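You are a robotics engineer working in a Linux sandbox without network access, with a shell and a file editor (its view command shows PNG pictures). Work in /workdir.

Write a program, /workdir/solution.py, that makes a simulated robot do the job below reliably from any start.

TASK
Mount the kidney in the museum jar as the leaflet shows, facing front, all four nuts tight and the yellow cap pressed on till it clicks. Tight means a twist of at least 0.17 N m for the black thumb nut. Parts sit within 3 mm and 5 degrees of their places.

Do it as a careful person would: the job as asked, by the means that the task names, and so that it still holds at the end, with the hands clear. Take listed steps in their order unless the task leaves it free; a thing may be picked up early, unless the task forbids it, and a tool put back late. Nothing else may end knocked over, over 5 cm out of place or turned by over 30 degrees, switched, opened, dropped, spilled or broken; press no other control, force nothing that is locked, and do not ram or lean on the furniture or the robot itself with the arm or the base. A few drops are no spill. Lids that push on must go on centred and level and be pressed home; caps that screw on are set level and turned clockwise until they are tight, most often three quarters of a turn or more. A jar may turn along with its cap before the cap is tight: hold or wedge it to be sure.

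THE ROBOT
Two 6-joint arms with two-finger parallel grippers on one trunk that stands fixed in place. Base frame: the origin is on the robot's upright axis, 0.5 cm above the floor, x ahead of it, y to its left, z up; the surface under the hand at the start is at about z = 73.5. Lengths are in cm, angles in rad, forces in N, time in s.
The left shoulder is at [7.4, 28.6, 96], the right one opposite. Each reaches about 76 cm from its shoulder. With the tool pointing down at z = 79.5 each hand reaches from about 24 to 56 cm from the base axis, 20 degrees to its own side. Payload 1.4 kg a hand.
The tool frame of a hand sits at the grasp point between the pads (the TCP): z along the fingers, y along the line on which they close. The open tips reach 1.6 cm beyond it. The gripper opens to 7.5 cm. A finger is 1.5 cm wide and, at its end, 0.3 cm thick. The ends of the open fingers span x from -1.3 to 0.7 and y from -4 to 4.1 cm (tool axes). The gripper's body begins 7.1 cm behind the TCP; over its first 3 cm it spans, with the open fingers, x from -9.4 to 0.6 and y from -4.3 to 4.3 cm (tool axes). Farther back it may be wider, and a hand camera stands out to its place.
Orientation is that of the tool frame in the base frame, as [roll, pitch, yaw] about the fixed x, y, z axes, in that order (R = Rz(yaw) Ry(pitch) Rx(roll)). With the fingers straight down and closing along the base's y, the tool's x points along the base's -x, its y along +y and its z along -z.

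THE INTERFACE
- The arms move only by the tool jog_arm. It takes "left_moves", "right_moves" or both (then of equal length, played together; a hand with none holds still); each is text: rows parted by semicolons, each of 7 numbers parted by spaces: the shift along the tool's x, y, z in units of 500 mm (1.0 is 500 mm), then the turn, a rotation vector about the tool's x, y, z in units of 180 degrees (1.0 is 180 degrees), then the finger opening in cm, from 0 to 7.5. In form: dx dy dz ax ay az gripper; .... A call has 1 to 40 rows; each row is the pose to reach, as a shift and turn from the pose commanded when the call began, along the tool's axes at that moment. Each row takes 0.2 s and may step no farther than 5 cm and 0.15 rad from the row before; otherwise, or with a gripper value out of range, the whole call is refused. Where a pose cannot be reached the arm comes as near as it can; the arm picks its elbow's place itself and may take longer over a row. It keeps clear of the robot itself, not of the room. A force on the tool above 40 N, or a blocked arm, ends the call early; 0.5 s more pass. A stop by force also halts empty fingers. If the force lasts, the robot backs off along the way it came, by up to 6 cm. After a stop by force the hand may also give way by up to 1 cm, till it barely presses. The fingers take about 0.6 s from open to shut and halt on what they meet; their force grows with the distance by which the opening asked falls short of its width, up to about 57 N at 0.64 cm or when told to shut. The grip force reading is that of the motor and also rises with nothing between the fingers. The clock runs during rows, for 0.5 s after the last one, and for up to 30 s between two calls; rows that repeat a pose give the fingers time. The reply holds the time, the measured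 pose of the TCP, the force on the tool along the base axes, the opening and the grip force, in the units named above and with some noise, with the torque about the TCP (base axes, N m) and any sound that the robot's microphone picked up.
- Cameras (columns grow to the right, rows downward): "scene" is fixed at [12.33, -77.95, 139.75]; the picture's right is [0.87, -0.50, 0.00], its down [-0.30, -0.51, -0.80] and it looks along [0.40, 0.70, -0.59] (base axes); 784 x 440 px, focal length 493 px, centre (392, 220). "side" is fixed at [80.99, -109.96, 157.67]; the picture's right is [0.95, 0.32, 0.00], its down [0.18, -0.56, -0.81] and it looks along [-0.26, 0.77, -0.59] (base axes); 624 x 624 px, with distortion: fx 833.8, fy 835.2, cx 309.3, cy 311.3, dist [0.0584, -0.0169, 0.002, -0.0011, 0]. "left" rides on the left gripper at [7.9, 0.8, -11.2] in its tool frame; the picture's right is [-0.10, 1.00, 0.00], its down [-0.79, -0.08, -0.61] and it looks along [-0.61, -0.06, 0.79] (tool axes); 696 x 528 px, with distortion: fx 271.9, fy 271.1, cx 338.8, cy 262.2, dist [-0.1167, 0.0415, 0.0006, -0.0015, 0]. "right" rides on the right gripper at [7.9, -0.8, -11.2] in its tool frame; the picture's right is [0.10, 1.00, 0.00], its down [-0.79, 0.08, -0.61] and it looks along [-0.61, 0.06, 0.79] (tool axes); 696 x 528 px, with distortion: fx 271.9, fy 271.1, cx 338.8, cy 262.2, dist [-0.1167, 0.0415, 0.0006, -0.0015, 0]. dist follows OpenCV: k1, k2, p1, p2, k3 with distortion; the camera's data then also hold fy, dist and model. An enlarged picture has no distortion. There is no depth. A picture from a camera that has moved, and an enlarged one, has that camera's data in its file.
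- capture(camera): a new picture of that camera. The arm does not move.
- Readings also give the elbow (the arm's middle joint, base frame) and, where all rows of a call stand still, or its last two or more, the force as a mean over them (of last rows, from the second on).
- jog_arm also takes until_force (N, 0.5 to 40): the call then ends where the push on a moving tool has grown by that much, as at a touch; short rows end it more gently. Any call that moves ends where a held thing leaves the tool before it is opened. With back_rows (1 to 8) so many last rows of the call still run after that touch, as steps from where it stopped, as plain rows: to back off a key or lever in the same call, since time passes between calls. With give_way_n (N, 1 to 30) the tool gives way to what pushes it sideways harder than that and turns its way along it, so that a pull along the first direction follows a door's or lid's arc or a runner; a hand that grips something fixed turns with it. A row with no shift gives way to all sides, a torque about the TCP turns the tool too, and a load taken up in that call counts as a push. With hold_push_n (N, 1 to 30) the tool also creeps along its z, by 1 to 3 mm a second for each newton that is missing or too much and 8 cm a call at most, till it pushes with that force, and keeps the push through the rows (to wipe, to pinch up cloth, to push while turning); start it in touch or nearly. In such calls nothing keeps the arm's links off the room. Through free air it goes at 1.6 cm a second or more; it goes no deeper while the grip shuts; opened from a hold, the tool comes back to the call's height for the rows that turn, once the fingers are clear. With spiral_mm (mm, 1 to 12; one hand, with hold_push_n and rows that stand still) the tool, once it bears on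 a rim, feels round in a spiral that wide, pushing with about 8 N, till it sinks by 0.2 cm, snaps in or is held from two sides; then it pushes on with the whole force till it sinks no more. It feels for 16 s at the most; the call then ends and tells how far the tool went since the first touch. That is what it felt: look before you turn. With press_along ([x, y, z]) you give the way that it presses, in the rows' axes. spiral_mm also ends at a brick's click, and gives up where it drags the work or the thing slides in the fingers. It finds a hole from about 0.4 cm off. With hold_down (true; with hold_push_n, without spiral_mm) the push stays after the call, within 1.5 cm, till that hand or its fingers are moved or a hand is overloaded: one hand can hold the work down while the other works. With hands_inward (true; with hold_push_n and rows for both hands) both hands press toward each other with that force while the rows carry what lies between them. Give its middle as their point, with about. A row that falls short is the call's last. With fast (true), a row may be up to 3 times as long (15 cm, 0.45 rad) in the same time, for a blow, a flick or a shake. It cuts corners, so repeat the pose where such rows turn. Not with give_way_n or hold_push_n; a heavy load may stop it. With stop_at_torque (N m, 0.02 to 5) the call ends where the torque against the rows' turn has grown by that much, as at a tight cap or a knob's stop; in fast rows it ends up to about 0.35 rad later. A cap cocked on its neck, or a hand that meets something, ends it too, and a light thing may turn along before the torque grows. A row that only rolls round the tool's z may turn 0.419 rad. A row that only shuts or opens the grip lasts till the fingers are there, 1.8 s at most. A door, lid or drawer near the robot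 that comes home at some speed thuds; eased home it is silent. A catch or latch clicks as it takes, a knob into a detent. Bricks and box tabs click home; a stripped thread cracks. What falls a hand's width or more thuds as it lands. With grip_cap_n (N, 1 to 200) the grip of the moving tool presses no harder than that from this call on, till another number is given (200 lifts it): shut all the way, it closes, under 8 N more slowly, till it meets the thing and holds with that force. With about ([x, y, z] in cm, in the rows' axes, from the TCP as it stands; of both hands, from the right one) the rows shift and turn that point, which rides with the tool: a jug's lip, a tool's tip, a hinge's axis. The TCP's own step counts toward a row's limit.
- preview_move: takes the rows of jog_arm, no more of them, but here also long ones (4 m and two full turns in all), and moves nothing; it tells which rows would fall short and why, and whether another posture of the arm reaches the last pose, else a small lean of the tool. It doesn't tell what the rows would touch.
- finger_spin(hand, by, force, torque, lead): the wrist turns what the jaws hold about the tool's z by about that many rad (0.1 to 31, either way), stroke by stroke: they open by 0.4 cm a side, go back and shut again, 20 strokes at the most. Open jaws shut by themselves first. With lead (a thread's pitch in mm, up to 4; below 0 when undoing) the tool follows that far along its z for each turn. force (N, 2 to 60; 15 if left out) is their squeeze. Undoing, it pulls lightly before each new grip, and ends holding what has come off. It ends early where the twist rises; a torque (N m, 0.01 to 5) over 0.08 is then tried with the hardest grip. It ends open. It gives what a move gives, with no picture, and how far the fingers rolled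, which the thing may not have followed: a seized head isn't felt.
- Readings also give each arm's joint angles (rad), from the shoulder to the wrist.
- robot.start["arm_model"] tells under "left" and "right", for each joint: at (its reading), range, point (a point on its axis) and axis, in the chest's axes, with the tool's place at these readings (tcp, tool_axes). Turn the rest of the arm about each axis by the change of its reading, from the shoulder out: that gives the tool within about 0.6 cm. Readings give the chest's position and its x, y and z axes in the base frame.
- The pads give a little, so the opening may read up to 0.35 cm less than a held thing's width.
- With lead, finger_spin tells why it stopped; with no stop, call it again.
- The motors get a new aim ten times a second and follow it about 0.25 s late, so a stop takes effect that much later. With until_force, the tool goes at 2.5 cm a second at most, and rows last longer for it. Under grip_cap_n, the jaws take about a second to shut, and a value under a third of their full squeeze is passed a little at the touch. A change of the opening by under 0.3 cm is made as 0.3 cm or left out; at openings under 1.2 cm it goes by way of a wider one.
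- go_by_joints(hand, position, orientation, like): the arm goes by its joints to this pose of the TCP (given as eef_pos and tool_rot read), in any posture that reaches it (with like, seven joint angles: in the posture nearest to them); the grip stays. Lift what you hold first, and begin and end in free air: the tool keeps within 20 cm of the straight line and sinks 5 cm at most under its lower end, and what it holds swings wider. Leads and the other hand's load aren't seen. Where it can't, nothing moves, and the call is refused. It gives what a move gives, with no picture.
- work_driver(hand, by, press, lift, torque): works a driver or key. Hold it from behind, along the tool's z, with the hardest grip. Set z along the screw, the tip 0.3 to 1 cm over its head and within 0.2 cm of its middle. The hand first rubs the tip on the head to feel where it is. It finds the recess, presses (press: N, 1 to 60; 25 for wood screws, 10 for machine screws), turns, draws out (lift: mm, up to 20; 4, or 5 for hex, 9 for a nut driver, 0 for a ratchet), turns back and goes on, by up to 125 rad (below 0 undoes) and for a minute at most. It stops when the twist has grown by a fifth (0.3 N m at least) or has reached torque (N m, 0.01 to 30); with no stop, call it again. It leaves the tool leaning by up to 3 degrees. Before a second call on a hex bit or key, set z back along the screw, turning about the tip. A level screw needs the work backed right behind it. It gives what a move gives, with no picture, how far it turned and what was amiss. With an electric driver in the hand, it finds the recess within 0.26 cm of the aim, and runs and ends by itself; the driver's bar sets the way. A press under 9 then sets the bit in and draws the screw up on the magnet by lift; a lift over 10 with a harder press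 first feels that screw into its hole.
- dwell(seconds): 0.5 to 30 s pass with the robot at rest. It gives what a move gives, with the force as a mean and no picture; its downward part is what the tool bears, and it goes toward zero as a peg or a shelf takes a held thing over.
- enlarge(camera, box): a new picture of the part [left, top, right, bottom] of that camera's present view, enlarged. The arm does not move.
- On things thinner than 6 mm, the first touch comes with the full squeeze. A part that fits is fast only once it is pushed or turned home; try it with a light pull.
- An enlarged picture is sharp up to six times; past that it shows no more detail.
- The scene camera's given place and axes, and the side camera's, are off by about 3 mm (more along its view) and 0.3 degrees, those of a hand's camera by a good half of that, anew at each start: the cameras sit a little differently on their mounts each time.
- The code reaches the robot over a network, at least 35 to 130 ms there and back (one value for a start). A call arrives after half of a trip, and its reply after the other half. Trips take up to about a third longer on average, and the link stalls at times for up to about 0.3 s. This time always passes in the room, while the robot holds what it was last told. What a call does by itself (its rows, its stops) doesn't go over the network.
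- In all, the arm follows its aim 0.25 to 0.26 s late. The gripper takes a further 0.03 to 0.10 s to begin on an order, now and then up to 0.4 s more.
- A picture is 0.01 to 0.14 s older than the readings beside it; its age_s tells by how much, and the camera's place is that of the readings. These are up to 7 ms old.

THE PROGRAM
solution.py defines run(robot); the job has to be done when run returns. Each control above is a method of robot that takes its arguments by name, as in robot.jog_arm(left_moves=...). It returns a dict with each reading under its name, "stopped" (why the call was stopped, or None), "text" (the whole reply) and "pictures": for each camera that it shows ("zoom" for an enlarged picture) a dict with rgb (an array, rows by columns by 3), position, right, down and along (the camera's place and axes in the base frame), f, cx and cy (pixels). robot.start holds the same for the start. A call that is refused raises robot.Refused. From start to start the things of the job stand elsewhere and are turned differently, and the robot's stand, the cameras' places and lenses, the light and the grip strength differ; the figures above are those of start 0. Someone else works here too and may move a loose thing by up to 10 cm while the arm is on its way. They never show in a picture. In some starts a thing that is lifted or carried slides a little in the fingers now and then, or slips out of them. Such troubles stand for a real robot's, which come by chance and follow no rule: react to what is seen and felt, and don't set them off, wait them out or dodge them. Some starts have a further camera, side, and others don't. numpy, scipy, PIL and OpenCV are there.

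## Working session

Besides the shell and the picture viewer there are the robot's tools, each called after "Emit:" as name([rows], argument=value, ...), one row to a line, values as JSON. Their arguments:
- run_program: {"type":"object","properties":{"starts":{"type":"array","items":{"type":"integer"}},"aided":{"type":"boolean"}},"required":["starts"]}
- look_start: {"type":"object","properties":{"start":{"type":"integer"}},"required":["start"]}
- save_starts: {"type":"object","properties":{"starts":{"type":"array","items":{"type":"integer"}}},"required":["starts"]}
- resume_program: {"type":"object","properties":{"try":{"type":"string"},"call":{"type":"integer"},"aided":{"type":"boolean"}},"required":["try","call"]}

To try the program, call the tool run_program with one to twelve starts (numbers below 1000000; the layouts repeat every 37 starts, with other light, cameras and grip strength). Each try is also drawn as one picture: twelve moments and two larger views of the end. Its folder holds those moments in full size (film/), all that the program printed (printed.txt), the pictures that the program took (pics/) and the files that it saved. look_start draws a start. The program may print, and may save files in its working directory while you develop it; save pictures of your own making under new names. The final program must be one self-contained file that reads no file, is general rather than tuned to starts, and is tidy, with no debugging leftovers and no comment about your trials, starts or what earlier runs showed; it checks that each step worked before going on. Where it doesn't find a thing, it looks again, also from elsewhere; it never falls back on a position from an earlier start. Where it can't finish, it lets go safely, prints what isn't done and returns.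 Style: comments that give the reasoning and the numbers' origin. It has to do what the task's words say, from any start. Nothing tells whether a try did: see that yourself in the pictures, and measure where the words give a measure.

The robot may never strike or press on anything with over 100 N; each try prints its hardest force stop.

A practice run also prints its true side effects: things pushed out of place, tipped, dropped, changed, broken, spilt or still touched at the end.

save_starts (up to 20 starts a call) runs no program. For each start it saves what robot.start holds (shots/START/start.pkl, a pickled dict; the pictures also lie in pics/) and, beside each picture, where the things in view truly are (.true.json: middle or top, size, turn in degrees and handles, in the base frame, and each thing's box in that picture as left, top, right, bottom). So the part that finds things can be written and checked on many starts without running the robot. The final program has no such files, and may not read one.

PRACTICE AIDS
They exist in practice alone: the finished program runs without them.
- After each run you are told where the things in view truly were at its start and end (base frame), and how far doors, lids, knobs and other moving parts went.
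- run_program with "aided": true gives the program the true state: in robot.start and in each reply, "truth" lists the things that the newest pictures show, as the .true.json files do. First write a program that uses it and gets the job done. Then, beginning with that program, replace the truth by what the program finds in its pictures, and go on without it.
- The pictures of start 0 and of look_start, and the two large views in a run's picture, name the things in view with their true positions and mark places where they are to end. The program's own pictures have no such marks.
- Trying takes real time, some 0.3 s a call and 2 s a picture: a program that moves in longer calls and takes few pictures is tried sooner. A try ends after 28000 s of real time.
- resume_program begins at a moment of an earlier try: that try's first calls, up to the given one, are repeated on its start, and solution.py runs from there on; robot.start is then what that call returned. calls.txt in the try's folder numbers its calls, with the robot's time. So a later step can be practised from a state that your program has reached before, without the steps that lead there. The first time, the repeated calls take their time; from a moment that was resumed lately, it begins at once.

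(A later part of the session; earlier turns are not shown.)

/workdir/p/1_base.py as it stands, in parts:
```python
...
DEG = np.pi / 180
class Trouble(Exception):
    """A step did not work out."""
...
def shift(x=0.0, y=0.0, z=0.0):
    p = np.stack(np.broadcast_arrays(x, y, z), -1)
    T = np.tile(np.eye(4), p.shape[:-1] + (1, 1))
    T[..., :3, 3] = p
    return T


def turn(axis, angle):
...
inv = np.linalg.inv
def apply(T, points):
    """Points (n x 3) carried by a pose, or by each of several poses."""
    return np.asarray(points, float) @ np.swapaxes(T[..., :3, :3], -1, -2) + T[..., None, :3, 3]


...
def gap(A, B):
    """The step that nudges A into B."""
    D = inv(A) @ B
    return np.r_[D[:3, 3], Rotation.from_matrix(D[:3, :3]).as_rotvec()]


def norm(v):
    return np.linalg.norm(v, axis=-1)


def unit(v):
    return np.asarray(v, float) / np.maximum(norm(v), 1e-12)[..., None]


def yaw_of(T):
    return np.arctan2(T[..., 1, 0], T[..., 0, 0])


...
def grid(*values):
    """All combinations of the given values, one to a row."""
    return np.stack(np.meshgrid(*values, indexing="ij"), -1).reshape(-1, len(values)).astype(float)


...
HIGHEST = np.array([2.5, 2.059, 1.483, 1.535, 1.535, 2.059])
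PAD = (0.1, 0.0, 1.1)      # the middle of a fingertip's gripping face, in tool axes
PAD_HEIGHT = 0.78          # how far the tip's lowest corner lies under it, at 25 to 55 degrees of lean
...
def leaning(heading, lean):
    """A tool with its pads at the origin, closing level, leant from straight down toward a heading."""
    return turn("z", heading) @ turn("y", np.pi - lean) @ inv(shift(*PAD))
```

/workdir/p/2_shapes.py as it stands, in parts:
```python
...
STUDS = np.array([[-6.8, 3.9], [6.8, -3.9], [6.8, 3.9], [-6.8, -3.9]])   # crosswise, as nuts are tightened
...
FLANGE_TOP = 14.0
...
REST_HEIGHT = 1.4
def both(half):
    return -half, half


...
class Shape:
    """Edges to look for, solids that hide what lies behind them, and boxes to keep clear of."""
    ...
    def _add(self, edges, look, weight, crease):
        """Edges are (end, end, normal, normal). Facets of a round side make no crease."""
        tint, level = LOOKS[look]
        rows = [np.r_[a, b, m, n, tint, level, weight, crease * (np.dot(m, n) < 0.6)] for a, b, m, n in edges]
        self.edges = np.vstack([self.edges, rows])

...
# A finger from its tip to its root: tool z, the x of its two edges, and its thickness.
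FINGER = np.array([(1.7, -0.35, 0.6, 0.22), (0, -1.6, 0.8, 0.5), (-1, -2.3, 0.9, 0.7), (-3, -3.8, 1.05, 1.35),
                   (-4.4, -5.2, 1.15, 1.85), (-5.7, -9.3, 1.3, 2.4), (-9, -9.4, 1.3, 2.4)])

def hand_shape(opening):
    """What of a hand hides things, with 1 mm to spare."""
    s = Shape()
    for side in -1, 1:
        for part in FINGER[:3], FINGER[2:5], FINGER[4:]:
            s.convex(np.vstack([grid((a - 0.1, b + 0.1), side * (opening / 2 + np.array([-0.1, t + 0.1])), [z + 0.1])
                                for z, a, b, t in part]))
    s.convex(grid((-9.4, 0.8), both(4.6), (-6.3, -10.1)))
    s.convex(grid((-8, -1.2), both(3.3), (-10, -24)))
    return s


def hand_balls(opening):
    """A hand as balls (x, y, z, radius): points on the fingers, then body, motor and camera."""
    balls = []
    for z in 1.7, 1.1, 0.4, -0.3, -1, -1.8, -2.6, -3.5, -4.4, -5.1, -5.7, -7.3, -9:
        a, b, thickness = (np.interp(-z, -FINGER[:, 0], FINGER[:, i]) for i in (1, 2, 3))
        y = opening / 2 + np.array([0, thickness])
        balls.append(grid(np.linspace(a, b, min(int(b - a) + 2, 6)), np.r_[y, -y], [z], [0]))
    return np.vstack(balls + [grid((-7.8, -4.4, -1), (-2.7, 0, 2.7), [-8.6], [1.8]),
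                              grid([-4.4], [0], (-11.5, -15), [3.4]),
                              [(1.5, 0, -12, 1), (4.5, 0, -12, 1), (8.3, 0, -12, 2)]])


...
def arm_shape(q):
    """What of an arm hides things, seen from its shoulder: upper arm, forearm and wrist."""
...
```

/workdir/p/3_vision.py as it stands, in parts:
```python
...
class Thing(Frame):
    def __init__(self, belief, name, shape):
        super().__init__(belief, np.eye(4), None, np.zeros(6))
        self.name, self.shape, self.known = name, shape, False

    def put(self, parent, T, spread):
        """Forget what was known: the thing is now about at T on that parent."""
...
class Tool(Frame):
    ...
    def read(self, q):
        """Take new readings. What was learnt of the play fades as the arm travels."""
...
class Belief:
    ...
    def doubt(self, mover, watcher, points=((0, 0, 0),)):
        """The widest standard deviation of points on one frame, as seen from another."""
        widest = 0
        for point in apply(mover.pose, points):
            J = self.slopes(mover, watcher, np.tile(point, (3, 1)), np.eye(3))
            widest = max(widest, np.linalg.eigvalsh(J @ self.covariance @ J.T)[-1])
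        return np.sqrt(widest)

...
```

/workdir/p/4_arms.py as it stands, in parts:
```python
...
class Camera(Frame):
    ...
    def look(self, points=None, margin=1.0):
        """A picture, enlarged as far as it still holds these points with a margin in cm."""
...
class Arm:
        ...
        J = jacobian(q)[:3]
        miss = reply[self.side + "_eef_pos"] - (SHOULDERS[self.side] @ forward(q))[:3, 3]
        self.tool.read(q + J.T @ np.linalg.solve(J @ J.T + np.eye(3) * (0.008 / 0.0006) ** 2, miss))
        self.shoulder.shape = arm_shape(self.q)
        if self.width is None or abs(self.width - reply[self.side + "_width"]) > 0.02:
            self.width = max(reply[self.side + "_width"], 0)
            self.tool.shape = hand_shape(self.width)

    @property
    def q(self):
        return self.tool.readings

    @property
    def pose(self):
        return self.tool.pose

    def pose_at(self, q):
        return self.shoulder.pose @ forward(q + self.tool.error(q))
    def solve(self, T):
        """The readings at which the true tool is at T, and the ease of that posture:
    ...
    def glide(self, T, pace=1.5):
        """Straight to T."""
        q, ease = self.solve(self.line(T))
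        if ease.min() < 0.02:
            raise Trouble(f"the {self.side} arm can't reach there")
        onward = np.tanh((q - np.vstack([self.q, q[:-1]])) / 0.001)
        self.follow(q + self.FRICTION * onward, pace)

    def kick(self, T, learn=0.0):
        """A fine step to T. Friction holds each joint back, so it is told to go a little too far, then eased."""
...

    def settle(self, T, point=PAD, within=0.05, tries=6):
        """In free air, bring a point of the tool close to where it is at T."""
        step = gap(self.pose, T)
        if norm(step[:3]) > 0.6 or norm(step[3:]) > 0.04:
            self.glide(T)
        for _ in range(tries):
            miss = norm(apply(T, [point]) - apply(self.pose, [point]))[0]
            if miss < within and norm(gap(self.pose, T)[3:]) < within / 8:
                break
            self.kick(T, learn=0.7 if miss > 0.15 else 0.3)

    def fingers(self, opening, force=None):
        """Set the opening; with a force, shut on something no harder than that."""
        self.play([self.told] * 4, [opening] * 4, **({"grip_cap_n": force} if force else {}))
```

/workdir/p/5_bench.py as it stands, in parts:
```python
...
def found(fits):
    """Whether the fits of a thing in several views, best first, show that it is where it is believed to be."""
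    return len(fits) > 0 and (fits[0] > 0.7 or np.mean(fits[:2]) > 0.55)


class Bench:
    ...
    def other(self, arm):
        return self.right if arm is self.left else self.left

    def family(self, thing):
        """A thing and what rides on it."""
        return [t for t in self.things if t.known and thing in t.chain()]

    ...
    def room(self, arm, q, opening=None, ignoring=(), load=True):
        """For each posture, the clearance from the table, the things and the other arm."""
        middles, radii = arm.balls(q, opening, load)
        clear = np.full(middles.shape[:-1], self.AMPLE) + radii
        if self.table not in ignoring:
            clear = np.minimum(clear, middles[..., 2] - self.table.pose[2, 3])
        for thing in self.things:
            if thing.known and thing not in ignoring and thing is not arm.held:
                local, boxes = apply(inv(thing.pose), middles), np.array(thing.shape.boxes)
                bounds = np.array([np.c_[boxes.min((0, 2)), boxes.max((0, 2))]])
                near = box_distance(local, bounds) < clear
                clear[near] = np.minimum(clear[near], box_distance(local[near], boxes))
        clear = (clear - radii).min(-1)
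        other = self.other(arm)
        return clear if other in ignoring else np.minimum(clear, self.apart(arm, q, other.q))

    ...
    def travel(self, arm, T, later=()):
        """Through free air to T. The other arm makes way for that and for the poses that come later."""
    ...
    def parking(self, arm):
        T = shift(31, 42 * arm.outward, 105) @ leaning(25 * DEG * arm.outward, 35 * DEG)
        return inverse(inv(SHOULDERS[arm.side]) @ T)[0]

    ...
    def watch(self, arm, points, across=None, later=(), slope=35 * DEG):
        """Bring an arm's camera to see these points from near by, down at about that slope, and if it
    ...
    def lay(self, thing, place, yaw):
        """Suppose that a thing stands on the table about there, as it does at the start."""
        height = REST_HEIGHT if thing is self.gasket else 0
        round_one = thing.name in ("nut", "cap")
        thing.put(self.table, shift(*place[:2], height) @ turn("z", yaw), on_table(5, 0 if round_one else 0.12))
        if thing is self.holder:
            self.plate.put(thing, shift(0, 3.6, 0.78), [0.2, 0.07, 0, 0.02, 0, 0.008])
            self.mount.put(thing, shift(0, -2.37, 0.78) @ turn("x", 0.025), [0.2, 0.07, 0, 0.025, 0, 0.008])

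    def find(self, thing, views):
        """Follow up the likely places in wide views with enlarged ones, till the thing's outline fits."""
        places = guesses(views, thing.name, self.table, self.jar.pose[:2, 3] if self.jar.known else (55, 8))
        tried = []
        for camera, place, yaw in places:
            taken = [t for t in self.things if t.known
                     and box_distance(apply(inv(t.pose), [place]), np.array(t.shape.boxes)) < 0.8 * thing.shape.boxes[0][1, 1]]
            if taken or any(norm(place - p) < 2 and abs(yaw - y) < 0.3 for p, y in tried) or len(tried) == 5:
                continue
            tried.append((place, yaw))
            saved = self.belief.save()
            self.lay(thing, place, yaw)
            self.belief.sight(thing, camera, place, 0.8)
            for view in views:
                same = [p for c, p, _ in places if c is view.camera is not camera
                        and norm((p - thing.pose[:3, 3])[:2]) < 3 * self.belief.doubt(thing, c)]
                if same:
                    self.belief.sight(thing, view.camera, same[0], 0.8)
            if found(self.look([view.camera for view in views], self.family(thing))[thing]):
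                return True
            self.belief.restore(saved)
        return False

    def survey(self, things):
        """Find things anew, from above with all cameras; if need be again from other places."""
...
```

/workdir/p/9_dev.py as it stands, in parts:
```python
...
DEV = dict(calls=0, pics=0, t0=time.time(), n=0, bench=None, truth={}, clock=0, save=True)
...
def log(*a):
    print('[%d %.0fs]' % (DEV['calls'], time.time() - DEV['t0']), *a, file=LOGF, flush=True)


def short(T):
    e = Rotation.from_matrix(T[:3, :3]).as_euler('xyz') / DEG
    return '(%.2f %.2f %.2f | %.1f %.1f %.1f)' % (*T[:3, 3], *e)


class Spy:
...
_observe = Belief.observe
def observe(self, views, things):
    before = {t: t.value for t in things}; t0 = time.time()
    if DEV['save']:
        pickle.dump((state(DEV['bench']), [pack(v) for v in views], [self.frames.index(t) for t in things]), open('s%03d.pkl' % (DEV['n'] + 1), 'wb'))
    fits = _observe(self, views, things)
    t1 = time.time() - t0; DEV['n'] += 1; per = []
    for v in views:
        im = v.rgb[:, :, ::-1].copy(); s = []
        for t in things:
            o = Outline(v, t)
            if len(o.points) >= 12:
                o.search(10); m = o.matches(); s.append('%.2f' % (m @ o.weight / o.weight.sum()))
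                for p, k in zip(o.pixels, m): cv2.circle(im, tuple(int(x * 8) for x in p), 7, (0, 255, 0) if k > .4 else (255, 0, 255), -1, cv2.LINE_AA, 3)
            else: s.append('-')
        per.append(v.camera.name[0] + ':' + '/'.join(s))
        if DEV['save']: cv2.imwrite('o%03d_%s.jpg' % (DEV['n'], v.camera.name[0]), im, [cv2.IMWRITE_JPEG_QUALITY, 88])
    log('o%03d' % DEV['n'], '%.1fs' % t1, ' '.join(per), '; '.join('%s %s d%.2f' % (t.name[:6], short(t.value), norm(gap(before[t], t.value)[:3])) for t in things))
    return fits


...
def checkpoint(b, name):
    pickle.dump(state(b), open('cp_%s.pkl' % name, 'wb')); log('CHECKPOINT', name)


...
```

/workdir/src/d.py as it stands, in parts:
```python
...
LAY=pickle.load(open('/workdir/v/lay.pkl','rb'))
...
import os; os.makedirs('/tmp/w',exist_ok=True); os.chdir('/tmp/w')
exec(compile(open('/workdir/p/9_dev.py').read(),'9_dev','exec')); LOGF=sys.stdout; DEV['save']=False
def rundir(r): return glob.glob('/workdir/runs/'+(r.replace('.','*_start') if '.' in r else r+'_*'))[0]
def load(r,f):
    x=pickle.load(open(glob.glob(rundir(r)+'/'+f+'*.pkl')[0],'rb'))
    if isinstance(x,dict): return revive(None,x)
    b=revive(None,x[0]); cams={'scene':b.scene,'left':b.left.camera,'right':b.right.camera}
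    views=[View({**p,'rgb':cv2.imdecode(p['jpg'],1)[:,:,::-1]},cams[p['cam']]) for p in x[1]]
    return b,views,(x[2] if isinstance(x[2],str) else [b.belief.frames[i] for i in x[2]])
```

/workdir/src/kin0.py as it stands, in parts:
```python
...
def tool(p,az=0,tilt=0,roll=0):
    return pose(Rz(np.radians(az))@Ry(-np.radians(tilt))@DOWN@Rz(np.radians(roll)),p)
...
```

```bash
cd /workdir; python3 - <<'E'
s=open('/workdir/p/2_shapes.py').read()
a=s.index('FINGER = np.array'); b=s.index('def hand_shape')
s=s[:a]+'''FINGER = np.array([(1.6, -0.55, 0.45, 0.22), (0, -1.75, 0.65, 0.48), (-1, -2.45, 0.67, 0.65), (-3, -3.9, 0.75, 1.33),
                   (-4.4, -5.3, 0.85, 1.85), (-5.7, -9.3, 1.0, 2.4), (-9, -9.4, 1.0, 2.4)])


def finger_outline(opening):
    """The fingertips as the hand's own camera sees them: the mean over many mountings of the camera."""
    s = Shape()
    path = np.array([(-2.39, 0, -0.94), (-1.74, 0, 0.08), (-0.49, 0, 1.44), (0.47, 0.02, 1.47), (0.61, 0.23, 1.45),
                     (0.64, 0.46, 0.03), (0.66, 0.69, -1.34), (0.72, 1.31, -3.01)]) + [-0.04, opening / 2, -0.02]
    for side in -1, 1:
        for a, b in zip(path * [1, side, 1], path[1:] * [1, side, 1]):
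            to_eye = unit([7.9, 0, -11.2] - a)
            out = 0.1 * side * unit(np.cross(to_eye, b - a))
            s.add([(a, b, out + to_eye, out - to_eye)], "dark", 1, 0)
    return s


'''+s[b:]
s=s.replace('_add(','add(').replace("for z in 1.7, 1.1, 0.4,","for z in 1.6, 1.0, 0.4,")
open('/workdir/p/2_shapes.py','w').write(s)
s=open('/workdir/p/1_base.py').read()
s=s.replace("PAD = (0.1, 0.0, 1.1)  ","PAD = (-0.05, 0.0, 1.0)")
open('/workdir/p/1_base.py','w').write(s)
s=open('/workdir/p/4_arms.py').read()
s=s.replace('''    @property
    def q(self):''','''    def find_fingers(self):
        """Learn how the camera sits on the hand from where it shows the fingertips."""
        hand, self.tool.shape, self.tool.known = self.tool.shape, finger_outline(self.width), False
        view = self.camera.look(apply(self.pose, self.tool.shape.edges[:, :3]))
        self.tool.belief.observe([view], [self.tool])
        self.tool.shape, self.tool.known = hand, True

    @property
    def q(self):''')
open('/workdir/p/4_arms.py','w').write(s)
s=open('/workdir/p/9_dev.py').read()
s=s.replace('''    before = {t: t.value for t in things}; t0 = time.time()
''','''    before = {t: t.value for t in things}; t0 = time.time()
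    if isinstance(things[0], Tool):
        fits = _observe(self, views, things); log('fingers', np.array(fits[things[0]]), views[0].camera.value[:3, 3]); return fits
''')
open('/workdir/p/9_dev.py','w').write(s)
E
cat >> src/d.py <<'E'
_st=pickle.load(open('/workdir/shots/0/start.pkl','rb'))
def ideal(k):
    b=Bench(Spy(None,_st)); o=LAY[k]; b.table.value=shift(z=o['z'])
    for t,T in [(b.jar,o['jar']),(b.holder,o['holder']),(b.gasket,o['gasket']),(b.lid,o['lid']),(b.cap,o['cap'])]+list(zip(b.nuts,o['nuts'])): b.lay(t,T[:3,3],yaw_of(T))
    b.rest.put(b.table,shift(z=-REST_HEIGHT)@b.gasket.value,np.zeros(6))
    for a in b.arms: a.tool.readings=a.told=b.parking(a); a.shoulder.shape=arm_shape(a.q)
    return b
E
cat > /tmp/a.py <<'E'
exec(open('/workdir/src/d.py').read())
for k in range(37):
    b=ideal(k); s='%2d'%k
    # gasket
    x,y,h,l=grid([-2,0,2],both(4.05),[0,np.pi],np.arange(0,61,5)*DEG).T
    G=shift(x,y,.4)@leaning(h,l); a=b.left
    pick=np.minimum(a.solve(b.gasket.pose@G)[1],a.solve(shift(z=4)@b.gasket.pose@G)[1]); pick=np.where(b.room(a,a.solve(b.gasket.pose@G)[0],3.8,(b.gasket,))>.3,pick,-9)
    for dj in(0,20):
        J=b.jar.pose@turn('z',dj*DEG)
        put=np.max([np.min([a.solve(J@shift(z=z)@turn('z',f)@G)[1] for z in(14,18)],0) for f in(0,np.pi)],0); m=np.minimum(pick,put); i=m.argmax()
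        s+=' gas%4.1f l%2.0f'%(m[i],l[i]/DEG)
    h,l=grid(np.arange(-180,180,5)*DEG,np.arange(10,61,5)*DEG).T
    G=shift(z=2)@leaning(h,l); s+=' | lid'
    for a in b.arms:
        q,pick=a.solve(b.lid.pose@G); ok=pick>0; pick[ok]=np.where(b.room(a,q[ok],3.8,(b.lid,b.other(a)))>.8,pick[ok],-9)
        put=np.max([np.min([a.solve(b.jar.pose@shift(z=z)@turn('z',f)@G)[1] for z in(14,18)],0) for f in(0,np.pi)],0); s+=' %4.1f(%4.1f)'%(np.minimum(pick,put).max(),pick.max())
    G=shift(z=1.05)@leaning(h,l); s+=' | nuts'
    for n in b.nuts+[b.cap]:
        s+=' '
        for a in b.arms:
            q,pick=a.solve(n.pose@G); ok=(pick>.5)&(l<46*DEG)&(l>39*DEG); s+=a.side[0] if ok.any() and (b.room(a,q[ok],3.8,(n,b.other(a),b.table))>.5).any() else '.'
    s+=' | stroke'
    for st in STUDS:
        s+=' '
        for a in b.arms:
            e=a.solve(b.jar.pose@shift(*st,16.5)@G)[1]; s+='%3d/'%(5*((e>.5)&(abs(l-45*DEG)<.01)).sum())
    print(s)
E
python3 /tmp/a.py
```

```text
 0 gas 3.6 l50 gas 4.1 l45 | lid -12.0(-12.0) 11.3(12.9) | nuts lr lr .r lr .r | stroke 115/120/ 105/180/  30/155/ 155/150/
 1 gas 5.6 l55 gas 5.7 l55 | lid -11.7(-11.7)  6.8(10.8) | nuts lr lr .r .r .r | stroke 105/105/  45/160/   0/125/ 140/150/
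 2 gas 4.8 l55 gas 6.0 l45 | lid -10.0(-10.0)  8.1(11.5) | nuts lr lr lr lr .r | stroke 115/ 55/ 115/160/  45/120/ 160/115/
 3 gas 7.6 l45 gas 8.0 l35 | lid  0.4( 0.4)  9.1(12.3) | nuts lr lr lr lr .r | stroke 155/ 50/ 145/155/ 105/115/ 175/115/
 4 gas 6.6 l50 gas 8.7 l40 | lid  1.8( 1.8)  6.5(11.6) | nuts lr lr lr lr lr | stroke 160/  0/ 150/140/ 110/ 80/ 175/ 90/
 5 gas 5.9 l55 gas 6.7 l45 | lid -12.6(-12.6) -1.0(-1.0) | nuts lr .r .r lr .r | stroke 135/  0/  75/120/   0/ 30/ 160/115/
 6 gas 5.4 l55 gas 6.3 l45 | lid  0.8( 0.8)  3.4(12.0) | nuts lr lr lr lr lr | stroke 125/  0/ 140/125/  90/ 65/ 160/ 15/
 7 gas 6.8 l45 gas 7.2 l40 | lid -6.9(-6.9)  8.3(12.9) | nuts lr lr lr lr lr | stroke 150/ 85/ 145/170/  95/145/ 170/125/
 8 gas 2.5 l55 gas 6.0 l55 | lid -9.8(-9.8)  4.6( 9.9) | nuts lr lr .r .r .r | stroke  70/  0/  50/145/   0/ 90/ 125/105/
 9 gas 2.4 l55 gas 4.3 l55 | lid -12.3(-12.3) -0.1( 3.4) | nuts lr lr lr .r .r | stroke  80/  0/  80/125/   0/ 55/ 135/ 60/
10 gas 6.2 l50 gas 6.5 l35 | lid -0.2(-0.2) 10.3(12.8) | nuts lr lr lr lr .r | stroke 130/ 60/ 130/160/  80/130/ 165/115/
11 gas 6.1 l50 gas 6.8 l45 | lid -3.5(-3.5) 10.8(12.9) | nuts lr .r lr .r .r | stroke 120/130/ 110/180/  45/165/ 160/160/
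12 gas 1.8 l50 gas 2.7 l40 | lid -2.2(-2.2)  9.6(12.0) | nuts lr lr lr lr .r | stroke 105/110/ 105/175/  20/165/ 150/150/
13 gas 4.9 l35 gas 7.2 l50 | lid -10.7(-10.7) 10.4(12.0) | nuts .r lr .r .r .r | stroke 140/ 85/ 120/165/  75/130/ 170/135/
14 gas-0.5 l55 gas 5.8 l55 | lid -14.6(-14.6)  7.9(10.3) | nuts lr lr lr lr .r | stroke  80/  0/ 100/155/   0/115/ 135/ 85/
15 gas-2.7 l55 gas 1.4 l55 | lid -6.5(-6.5)  7.6(12.9) | nuts lr lr lr .r .r | stroke  40/  0/  80/150/   0/110/ 120/ 90/
16 gas 4.8 l40 gas 5.3 l35 | lid -1.1(-1.1) 10.9(12.8) | nuts lr lr lr lr lr | stroke 135/ 65/ 140/165/  90/135/ 165/115/
17 gas 4.9 l40 gas 5.6 l35 | lid -9.1(-9.1)  7.8( 7.9) | nuts lr lr lr lr .r | stroke 140/ 65/ 135/160/  85/120/ 170/120/
18 gas 1.8 l55 gas 3.5 l50 | lid  6.9(13.2)  8.5(11.5) | nuts .r lr lr .r lr | stroke  85/100/  95/175/   0/155/ 140/140/
19 gas 3.9 l35 gas 4.5 l30 | lid -0.3(-0.3)  8.4(12.6) | nuts lr lr lr lr lr | stroke 150/ 50/ 155/160/ 115/130/ 170/105/
20 gas 5.7 l55 gas 6.8 l45 | lid -3.0(-2.8)  7.8(12.4) | nuts lr lr lr lr .r | stroke 120/ 60/ 120/165/  70/130/ 165/120/
21 gas 4.7 l50 gas 6.2 l55 | lid -8.9(-8.9) 10.8(12.7) | nuts lr lr lr lr .r | stroke 110/ 75/  90/165/   0/120/ 155/130/
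22 gas 3.8 l55 gas 5.8 l55 | lid -9.7(-9.4)  7.4(11.9) | nuts lr lr lr lr .r | stroke  85/ 60/  85/165/   0/120/ 140/120/
23 gas 2.8 l55 gas 5.8 l50 | lid -4.0(-2.7) -0.1(-0.1) | nuts lr .r lr .r .r | stroke  70/110/  50/180/   0/155/ 130/155/
24 gas-0.0 l55 gas 1.3 l45 | lid -12.5(-12.5)  8.9(10.8) | nuts lr .r lr lr lr | stroke  40/ 45/  20/155/   0/110/ 115/115/
25 gas 5.6 l30 gas 5.7 l25 | lid  0.3( 0.4)  3.4(11.5) | nuts lr lr lr lr .r | stroke 165/  0/ 165/140/ 140/ 85/ 185/ 70/
26 gas 5.7 l40 gas 6.6 l30 | lid  5.9( 7.8)  0.1( 6.9) | nuts lr lr lr lr lr | stroke 170/  0/ 170/100/ 150/  0/ 185/  0/
27 gas 0.1 l55 gas 5.7 l55 | lid -3.8(-2.9)  0.5(11.9) | nuts lr lr lr lr lr | stroke  80/  0/ 105/110/   0/ 35/ 135/  0/
28 gas 2.6 l45 gas 6.6 l45 | lid -2.6(-2.6) 10.7(13.2) | nuts lr lr lr lr .r | stroke 110/ 70/ 115/165/  55/135/ 155/120/
29 gas 4.2 l45 gas 4.9 l40 | lid -1.4(-1.4) 10.2(13.0) | nuts lr lr lr lr lr | stroke 125/105/ 120/175/  65/155/ 160/145/
30 gas 1.8 l50 gas 2.6 l45 | lid -6.3(-6.3)  8.5(12.9) | nuts lr lr lr .r .r | stroke  95/100/  95/170/   0/145/ 150/140/
31 gas-0.8 l55 gas 4.1 l55 | lid -9.9(-9.9)  9.6(12.8) | nuts lr .r .r lr .r | stroke  50/ 80/  70/170/   0/140/ 120/125/
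32 gas 5.1 l35 gas 6.9 l50 | lid -6.3(-6.3)  9.9(12.3) | nuts lr lr lr lr .r | stroke 150/ 65/ 135/160/  95/125/ 170/125/
33 gas 1.7 l55 gas 3.3 l55 | lid -18.2(-18.2) 11.1(13.2) | nuts lr .r .r .r .r | stroke  45/145/   0/185/   0/170/ 115/170/
34 gas 6.3 l50 gas 7.0 l40 | lid -5.0(-5.0)  7.8(12.4) | nuts lr lr lr lr lr | stroke 145/  0/ 150/155/ 110/115/ 170/ 85/
35 gas 4.8 l55 gas 5.8 l45 | lid -2.0(-2.0)  1.8(10.6) | nuts lr lr lr lr .r | stroke 125/  0/ 130/110/  80/ 20/ 165/  0/
36 gas 5.3 l55 gas 8.1 l45 | lid -0.1(-0.1)  7.8(13.0) | nuts lr lr lr lr .r | stroke 120/  0/ 130/150/  80/110/ 160/ 90/
```

```bash
cd /workdir; cat > p/6_hands.py <<'E'
# ---------------------------------------------------------------------------
# Handling: taking a thing, bringing it over its seat, and lowering it.
# ---------------------------------------------------------------------------

def round_grips(height, leans):
    """Grips on an upright round thing from every side, and the lean of each."""
    heading, lean = grid(np.arange(-180, 180, 6) * DEG, np.array(leans) * DEG).T
    return shift(z=height) @ leaning(heading, lean), lean


class Handler(Bench):
    def comfort(self, arm, poses, opening=None, ignoring=(), spare=0.5):
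        """For each pose its ease, capped by twice the clearance that it has beyond `spare`."""
        q, ease = arm.solve(poses)
        reached = ease > 0
        if opening is not None and reached.any():
            room = self.room(arm, q[reached], opening, (*ignoring, self.other(arm)), load=False)
            ease[reached] = np.minimum(ease[reached], 4 * (room - spare))
        return ease

    def eyes(self, arm):
        return [arm.camera, self.other(arm).camera, self.scene]

    def grasp(self, arm, thing, grip, width, force, rise, spare=1.8):
        """Come down on a thing from above, looking on the way, and shut the fingers on it."""
        arm.fingers(width + spare)
        self.travel(arm, shift(z=rise) @ thing.pose @ grip, [thing.pose @ grip])
        for height in rise, 0.4:
            arm.settle(shift(z=height) @ thing.pose @ grip, within=0.1)
            if not found(self.look([arm.camera], [thing])[thing]):
                arm.glide(shift(z=rise) @ thing.pose @ grip)
                raise Trouble(f"the {thing.name} is not where it was")
        arm.settle(thing.pose @ grip)
        self.shut(arm, thing, width, force)

    def shut(self, arm, thing, width, force):
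        T = inv(arm.pose) @ thing.pose
        arm.fingers(0, force)
        if not -0.4 < arm.width - width < 0.15:
            raise Trouble(f"the fingers shut to {arm.width:.2f} cm on the {thing.name}")
        thing.put(arm.tool, T, [0.2, 0.2, 0.2, 0.04, 0.04, 0 if thing.round else 0.04])
        arm.held = thing

    def offset(self, thing, seat):
        """How far a thing is shifted and turned from its seat on the jar."""
        return gap(self.jar.pose @ seat, thing.pose)

    def over(self, arm, seat, height):
        """The tool pose that holds the thing at a height over its seat."""
        return self.jar.pose @ shift(z=height) @ seat @ inv(arm.held.value)

    def align(self, arm, seat, height, keys, within=0.05):
        """By sight, bring the key points of the held thing to a height straight over their places."""
        thing = arm.held
        for _ in range(5):
            arm.settle(self.over(arm, seat, height), apply(thing.value, keys), within)
            before = self.offset(thing, seat)
            points = np.vstack([apply(thing.pose, thing.shape.points), apply(self.jar.pose @ seat, keys)])
            fits = self.look(self.eyes(arm), [thing, *self.family(self.jar)], points)
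            log('align', before, self.offset(thing, seat), 'doubt %.3f' % self.belief.doubt(thing, self.jar, keys))
            if not found(fits[thing]):
                raise Trouble(f"I can't see the {thing.name} in the hand")
            miss = apply(inv(self.jar.pose @ seat) @ thing.pose, keys) - keys
            if norm(miss[:, :2]).max() < 1.5 * within and abs(miss[:, 2] - height).max() < 0.15:
                return

    def lower(self, arm, seat, top, bottom, stride=0.2, lag=0.35):
        """Lower the held thing in small steps. The arm is soft, so where the thing meets something
        it merely stays behind, pressing with a newton or so. Returns the height that it came to."""
        for height in np.arange(top - stride, bottom - stride / 2, -stride):
            arm.kick(self.over(arm, seat, height))
            reached = self.offset(arm.held, seat)[2]
            log('lower %.2f' % height, self.offset(arm.held, seat) * [1, 1, 1, 57, 57, 57])
            if reached - height > lag:
                break
        return reached

    def release(self, arm, parent, T, spread, spare=0.8):
        """Open the fingers a little; the thing is then expected at T on that parent."""
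        arm.fingers(arm.width + spare)
        arm.held.put(parent, T, spread)
        arm.held = None


E
python3 - <<'E'
s=open('/workdir/p/4_arms.py').read()
s=s.replace('def settle(self, T, point=PAD,','def settle(self, T, points=(PAD,),').replace('bring a point of the tool close to where it is at T','bring points of the tool close to where they are at T')
s=s.replace('norm(apply(T, [point]) - apply(self.pose, [point]))[0]','norm(apply(T, points) - apply(self.pose, points)).max()').replace('[self.told] * 4, [opening] * 4','[self.told] * 2, [opening] * 2')
open('/workdir/p/4_arms.py','w').write(s)
s=open('/workdir/p/3_vision.py').read()
s=s.replace('''        self.name, self.shape, self.known = name, shape, False
''','''        self.name, self.shape, self.known = name, shape, False
        self.round = name in ("nut", "cap")
''')
open('/workdir/p/3_vision.py','w').write(s)
s=open('/workdir/p/5_bench.py').read()
s=s.replace('''        round_one = thing.name in ("nut", "cap")
''','').replace('0 if round_one else','0 if thing.round else')
s=s.replace('''        if self.table not in ignoring:
            clear = np.minimum(clear, middles[..., 2] - self.table.pose[2, 3])
''','''        # Ignoring the table excuses only the fingers and their load, which are points.
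        clear = np.minimum(clear, middles[..., 2] - self.table.pose[2, 3] + 9 * (radii == 0) * (self.table in ignoring))
''')
s=s.replace('''self.family(thing))[thing]):
                return True''','''self.family(thing))[thing]):
                if thing is self.gasket and not self.rest.known:
                    self.rest.put(self.table, shift(z=-REST_HEIGHT) @ thing.value, np.zeros(6))
                return True''')
open('/workdir/p/5_bench.py','w').write(s)
E
cat > t2.py <<'E'
def run(robot):
    b = Handler(robot)
    for a in b.arms: a.find_fingers()
    b.survey([b.gasket, b.holder, b.jar, b.lid, b.cap, *b.nuts])
    checkpoint(b,'survey')
    keys=np.c_[STUDS,np.zeros(4)]
    for thing,a in((b.gasket,b.left),(b.lid,b.right)):
        if thing is b.gasket:
            x,y,h,l=grid([0],both(4.05),[0,np.pi],np.arange(20,56,5)*DEG).T
            G=shift(x,y,.4)@leaning(h,l); z=FLANGE_TOP; w,f=2.5,15
        else:
            G,l=round_grips(2.0,range(20,56,5)); z=FLANGE_TOP+.4; w,f=2.0,45
        pick=b.comfort(a,thing.pose@G,w+1.8,(thing,b.table),0.2)
        seats=shift(z=z)@turn('z',np.array([0,np.pi]))
        sc=np.array([np.min([pick]+[b.comfort(a,b.jar.pose@shift(z=u)@s@G) for u in(0,4)],0).clip(None,3)-l for s in seats])
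        j,i=np.unravel_index(sc.argmax(),sc.shape); seat=seats[j]; log('choice',sc.max(),l[i]/DEG)
        b.grasp(a,thing,G[i],w,f,4); log('w',a.width)
        a.glide(shift(z=5)@a.pose)
        b.look(b.eyes(a),[thing]); log('held',short(thing.pose))
        b.travel(a,b.over(a,seat,5),[b.over(a,seat,0)])
        b.watch(b.other(a),apply(b.jar.pose@shift(z=2.7)@seat,keys),b.jar.pose[:3,3]-a.camera.pose[:3,3],[b.over(a,seat,0)])
        b.align(a,seat,3.5,keys,0.1); b.align(a,seat,3.0,keys)
        r=b.lower(a,seat,3.0,.6 if thing is b.gasket else -.4)
        b.look(b.eyes(a),[thing,*b.family(b.jar)],apply(thing.pose,thing.shape.points)); log('down',b.offset(thing,seat))
        b.release(a,b.jar,seat,[.05,.05,.3,.02,.02,.01])
        a.glide(shift(z=5)@a.pose)
        b.look(b.eyes(a),b.family(b.jar),apply(thing.pose,thing.shape.points))
        checkpoint(b,thing.name)
    print(DEV['calls'],DEV['pics'],'%.0f s'%(time.time()-DEV['t0']))
E
./mk t2.py
```

```text
(no output)
```

Emit:
run_program(starts=[0], aided=true)

```text
start 0: the program ran to its end; ended at 247 s after 242 calls; force stops 0; side effects: none; picture: runs/012_start0/film.png
truly, at the start (base frame, cm): blue backing plate middle [73.2, 9.0, 79.9], turned -118.0 degrees; kidney mount middle [67.0, 12.3, 79.9], turned -118.0 degrees; red fibre gasket middle [43.6, 21.0, 75.1], turned -111.0 degrees; clear jar lid middle [54.9, -39.5, 74.9], turned 77.0 degrees; black thumb nut middle [39.3, -16.7, 74.2], turned 158.0 degrees; black thumb nut middle [35.1, -21.5, 74.2], turned 26.0 degrees; black thumb nut middle [45.5, -19.0, 74.2], turned -27.0 degrees; black thumb nut middle [44.5, -24.4, 74.2], turned 146.0 degrees; yellow filler cap middle [35.7, -38.6, 74.3], turned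 -18.0 degrees; museum jar middle [50.3, -6.7, 81.8], turned -96.0 degrees; gasket rest middle [43.6, 21.0, 74.2], turned -111.0 degrees
truly, at the end (base frame, cm): blue backing plate middle [73.2, 9.0, 79.9], turned -118.0 degrees; kidney mount middle [67.0, 12.3, 79.9], turned -118.0 degrees; red fibre gasket middle [50.3, -6.7, 87.7], turned 84.0 degrees; clear jar lid middle [50.2, -6.7, 89.3], turned 84.0 degrees; black thumb nut middle [39.3, -16.7, 74.2], turned 158.0 degrees; black thumb nut middle [35.1, -21.5, 74.2], turned 26.0 degrees; black thumb nut middle [45.5, -19.0, 74.2], turned -27.0 degrees; black thumb nut middle [44.5, -24.4, 74.2], turned 146.0 degrees; yellow filler cap middle [35.7, -38.6, 74.3], turned -18.0 degrees; museum jar middle [50.3, -6.7, 81.8], turned -96.0 degrees; plate holder middle [70.1, 10.7, 75.2], turned -118.0 degrees; gasket rest middle [43.6, 21.0, 74.2], turned -111.0 degrees; leaflet middle [82.7, -30.7, 86.8], turned -103.0 degrees
242 77 275 s
```

```bash
cd /workdir; sed -n '/CHECKPOINT survey/,$p' runs/012_start0/log.txt | cut -c1-170; ./m 012 4 480 o012 o015 o017 o022 o026
```

```text
[43 52s] CHECKPOINT survey
[43 52s] choice 0.9608897603419887 40.0
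[49 57s] o010 0.2s l:0.97 gasket (43.71 20.63 1.40 | 0.0 0.0 -111.3) d0.31
[54 60s] o011 0.1s l:0.97 gasket (43.72 20.63 1.40 | 0.0 0.0 -111.3) d0.01
[61 65s] w 2.44
[66 70s] o012 0.4s l:0.95 r:0.85 s:0.81 gasket (0.13 4.04 1.29 | -179.9 40.2 -0.2) d0.08
[66 70s] held (43.59 20.70 80.13 | -0.1 -0.0 -111.1)
[79 97s] o013 0.6s l:0.94/0.69 s:0.96/0.81 gasket (0.13 4.04 1.30 | -179.8 40.3 -0.1) d0.01; jar (50.41 -6.99 -0.00 | 0.0 -0.0 -95.9) d0.07
[79 97s] align [ 0.05  0.13  3.44  0.   -0.    0.  ] [ 0.17 -0.14  3.43 -0.   -0.01  0.01] doubt 0.014
[88 107s] o014 0.6s l:0.94/0.67 s:0.96/0.81 gasket (0.12 4.04 1.30 | -179.8 40.3 -0.0) d0.00; jar (50.41 -6.99 -0.00 | 0.0 -0.0 -95.9) d0.00
[88 107s] align [-0.03 -0.01  3.7  -0.   -0.   -0.  ] [ 0.   -0.02  3.66 -0.   -0.   -0.  ] doubt 0.013
[97 117s] o015 0.5s l:0.93/0.69 s:0.96/0.81 gasket (0.12 4.04 1.31 | -179.8 40.3 -0.0) d0.00; jar (50.41 -6.99 -0.00 | 0.0 -0.0 -95.9) d0.00
[97 117s] align [-0.03  0.12  3.13  0.    0.    0.  ] [0.01 0.1  3.17 0.   0.   0.  ] doubt 0.011
[106 127s] o016 0.6s l:0.95/0.68 s:0.96/0.82 gasket (0.12 4.04 1.31 | -179.7 40.3 -0.0) d0.00; jar (50.42 -6.99 -0.00 | 0.0 -0.0 -95.9) d0.01
[106 127s] align [-0.02  0.07  3.58  0.   -0.    0.  ] [ 0.03  0.05  3.62  0.   -0.    0.  ] doubt 0.011
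[116 138s] o017 0.6s l:0.93/0.70 s:0.97/0.82 gasket (0.12 4.04 1.31 | -179.7 40.3 -0.0) d0.00; jar (50.42 -6.99 -0.00 | 0.0 -0.0 -95.9) d0.00
[116 138s] align [-0.09  0.06  2.99  0.    0.   -0.  ] [-0.02  0.04  2.9   0.    0.   -0.  ] doubt 0.010
[117 140s] lower 2.80 [ 0.14 -0.21  3.18 -0.27 -0.16  0.23]
[120 143s] o018 0.5s l:0.95/0.69 s:0.96/0.82 gasket (0.12 4.04 1.31 | -179.7 40.3 -0.0) d0.00; jar (50.42 -6.99 -0.00 | 0.0 -0.0 -95.9) d0.01
[120 143s] down [ 0.01 -0.12  3.2  -0.   -0.    0.  ]
[125 148s] o019 0.5s l:0.84/0.98 s:0.83/0.96 jar (50.41 -6.98 -0.00 | -0.0 -0.0 -95.9) d0.01; gasket (0.00 -0.04 14.00 | 0.0 0.0 180.0) d0.04
[125 148s] CHECKPOINT gasket
[125 148s] choice 2.5636676870014177 25.0
[135 156s] o020 0.2s r:0.93 lid (54.96 -39.82 -0.00 | 0.0 -0.0 -102.9) d0.08
[140 159s] o021 0.1s r:0.89 lid (54.96 -39.81 -0.00 | 0.0 -0.0 -102.9) d0.01
[147 164s] w 1.91
[152 169s] o022 0.4s r:0.89 l:0.81 s:0.95 lid (1.09 0.01 2.95 | 154.6 0.1 -90.0) d0.07
[152 169s] held (54.27 -39.63 77.85 | -1.8 -0.1 -103.0)
[167 194s] o023 1.3s r:0.91/0.82/0.93 l:0.78/0.54/0.29 s:0.86/0.81/0.93 lid (1.09 0.01 2.94 | 154.5 0.1 -90.0) d0.00; jar (50.38 -6.97 -0.00 | -0.0 -0.0 -95.9) d0.08; gas
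[167 194s] align [-0.08 -0.11  3.35  0.    0.   -0.  ] [-0.03 -0.11  3.51  0.    0.    0.  ] doubt 0.015
[177 205s] o024 1.2s r:0.91/0.76/0.91 l:0.79/0.50/0.43 s:0.85/0.82/0.93 lid (1.10 0.00 2.94 | 154.5 0.1 -90.0) d0.00; jar (50.39 -6.98 -0.00 | 0.0 -0.0 -95.9) d0.01; gask
[177 205s] align [ 0.12  0.06  3.05 -0.   -0.    0.  ] [ 0.07  0.02  3.01 -0.   -0.    0.  ] doubt 0.012
[187 217s] o025 1.2s r:0.91/0.79/0.92 l:0.79/0.53/0.32 s:0.86/0.82/0.93 lid (1.10 0.00 2.94 | 154.5 0.1 -90.0) d0.00; jar (50.39 -6.98 -0.00 | 0.0 -0.0 -95.9) d0.00; gask
[187 217s] align [-0.02  0.07  3.13  0.    0.    0.  ] [-0.03  0.06  3.14  0.    0.    0.  ] doubt 0.012
[197 228s] o026 1.3s r:0.89/0.68/0.91 l:0.79/0.53/0.46 s:0.85/0.80/0.93 lid (1.10 0.00 2.94 | 154.5 0.1 -90.0) d0.00; jar (50.38 -6.98 -0.00 | 0.0 -0.0 -95.9) d0.01; gask
[197 228s] align [ 0.1  -0.09  2.9  -0.   -0.    0.  ] [ 0.18 -0.03  2.92 -0.   -0.   -0.  ] doubt 0.011
[207 238s] o027 1.2s r:0.91/0.78/0.92 l:0.77/0.49/0.40 s:0.86/0.82/0.93 lid (1.10 0.00 2.94 | 154.5 0.1 -90.0) d0.00; jar (50.39 -6.98 -0.00 | 0.0 -0.0 -95.9) d0.01; gask
[207 238s] align [-0.05 -0.12  3.11 -0.   -0.    0.01] [-0.01 -0.06  3.2  -0.   -0.    0.01] doubt 0.011
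[217 249s] o028 1.3s r:0.90/0.70/0.91 l:0.80/0.53/0.42 s:0.86/0.81/0.93 lid (1.10 0.00 2.94 | 154.5 0.1 -90.0) d0.00; jar (50.39 -6.97 -0.00 | 0.0 0.0 -95.9) d0.00; gaske
[217 249s] align [ 0.03  0.07  3.02  0.    0.   -0.  ] [ 0.01  0.01  2.93 -0.    0.   -0.  ] doubt 0.011
[218 251s] lower 2.80 [-0.03  0.02  2.85  0.09 -0.04 -0.  ]
[219 252s] lower 2.60 [-0.06  0.08  2.82  0.19  0.03 -0.01]
[220 253s] lower 2.40 [-0.09  0.05  2.62  0.16  0.02  0.03]
[221 254s] lower 2.20 [ 0.01  0.02  2.26  0.05 -0.08 -0.04]
[222 254s] lower 2.00 [-0.05 -0.09  2.11 -0.01 -0.04  0.2 ]
[223 255s] lower 1.80 [-0.04 -0.    2.02  0.09 -0.13 -0.09]
[224 256s] lower 1.60 [-0.07 -0.05  1.74 -0.01  0.01  0.08]
[225 257s] lower 1.40 [-0.05  0.    1.35  0.01  0.05  0.02]
[226 258s] lower 1.20 [-0.11 -0.04  1.22  0.05  0.06  0.11]
[227 259s] lower 1.00 [-0.1  -0.12  1.02 -0.03 -0.13  0.16]
[228 260s] lower 0.80 [-0.1   0.03  0.95  0.11  0.08  0.16]
[229 261s] lower 0.60 [-0.03  0.04  0.74  0.09  0.05  0.1 ]
[230 261s] lower 0.40 [-0.1  -0.02  0.46  0.1  -0.02  0.09]
[231 262s] lower 0.20 [-0.14  0.01  0.44  0.15  0.02  0.11]
[232 263s] lower -0.00 [-0.04  0.    0.04  0.02  0.06  0.02]
[233 264s] lower -0.20 [-0.16 -0.01  0.03  0.18  0.02  0.14]
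[234 265s] lower -0.40 [-0.05  0.07 -0.    0.12  0.12 -0.01]
[237 269s] o029 0.7s r:0.85/0.82/0.80 s:0.85/0.79/0.91 lid (1.10 0.00 2.94 | 154.5 0.1 -90.0) d0.00; jar (50.39 -6.98 -0.00 | 0.0 0.0 -95.9) d0.00; gasket (0.00 -0.04 14.
[237 269s] down [-0.04  0.09  0.03  0.    0.    0.  ]
[242 275s] o030 1.3s r:0.74/0.60/0.90 s:0.85/0.66/0.86 jar (50.39 -6.98 -0.00 | 0.0 -0.0 -95.9) d0.01; gasket (-0.00 -0.03 14.00 | -0.0 0.0 179.9) d0.00; lid (-0.04 -0.09
[242 275s] CHECKPOINT lid
```

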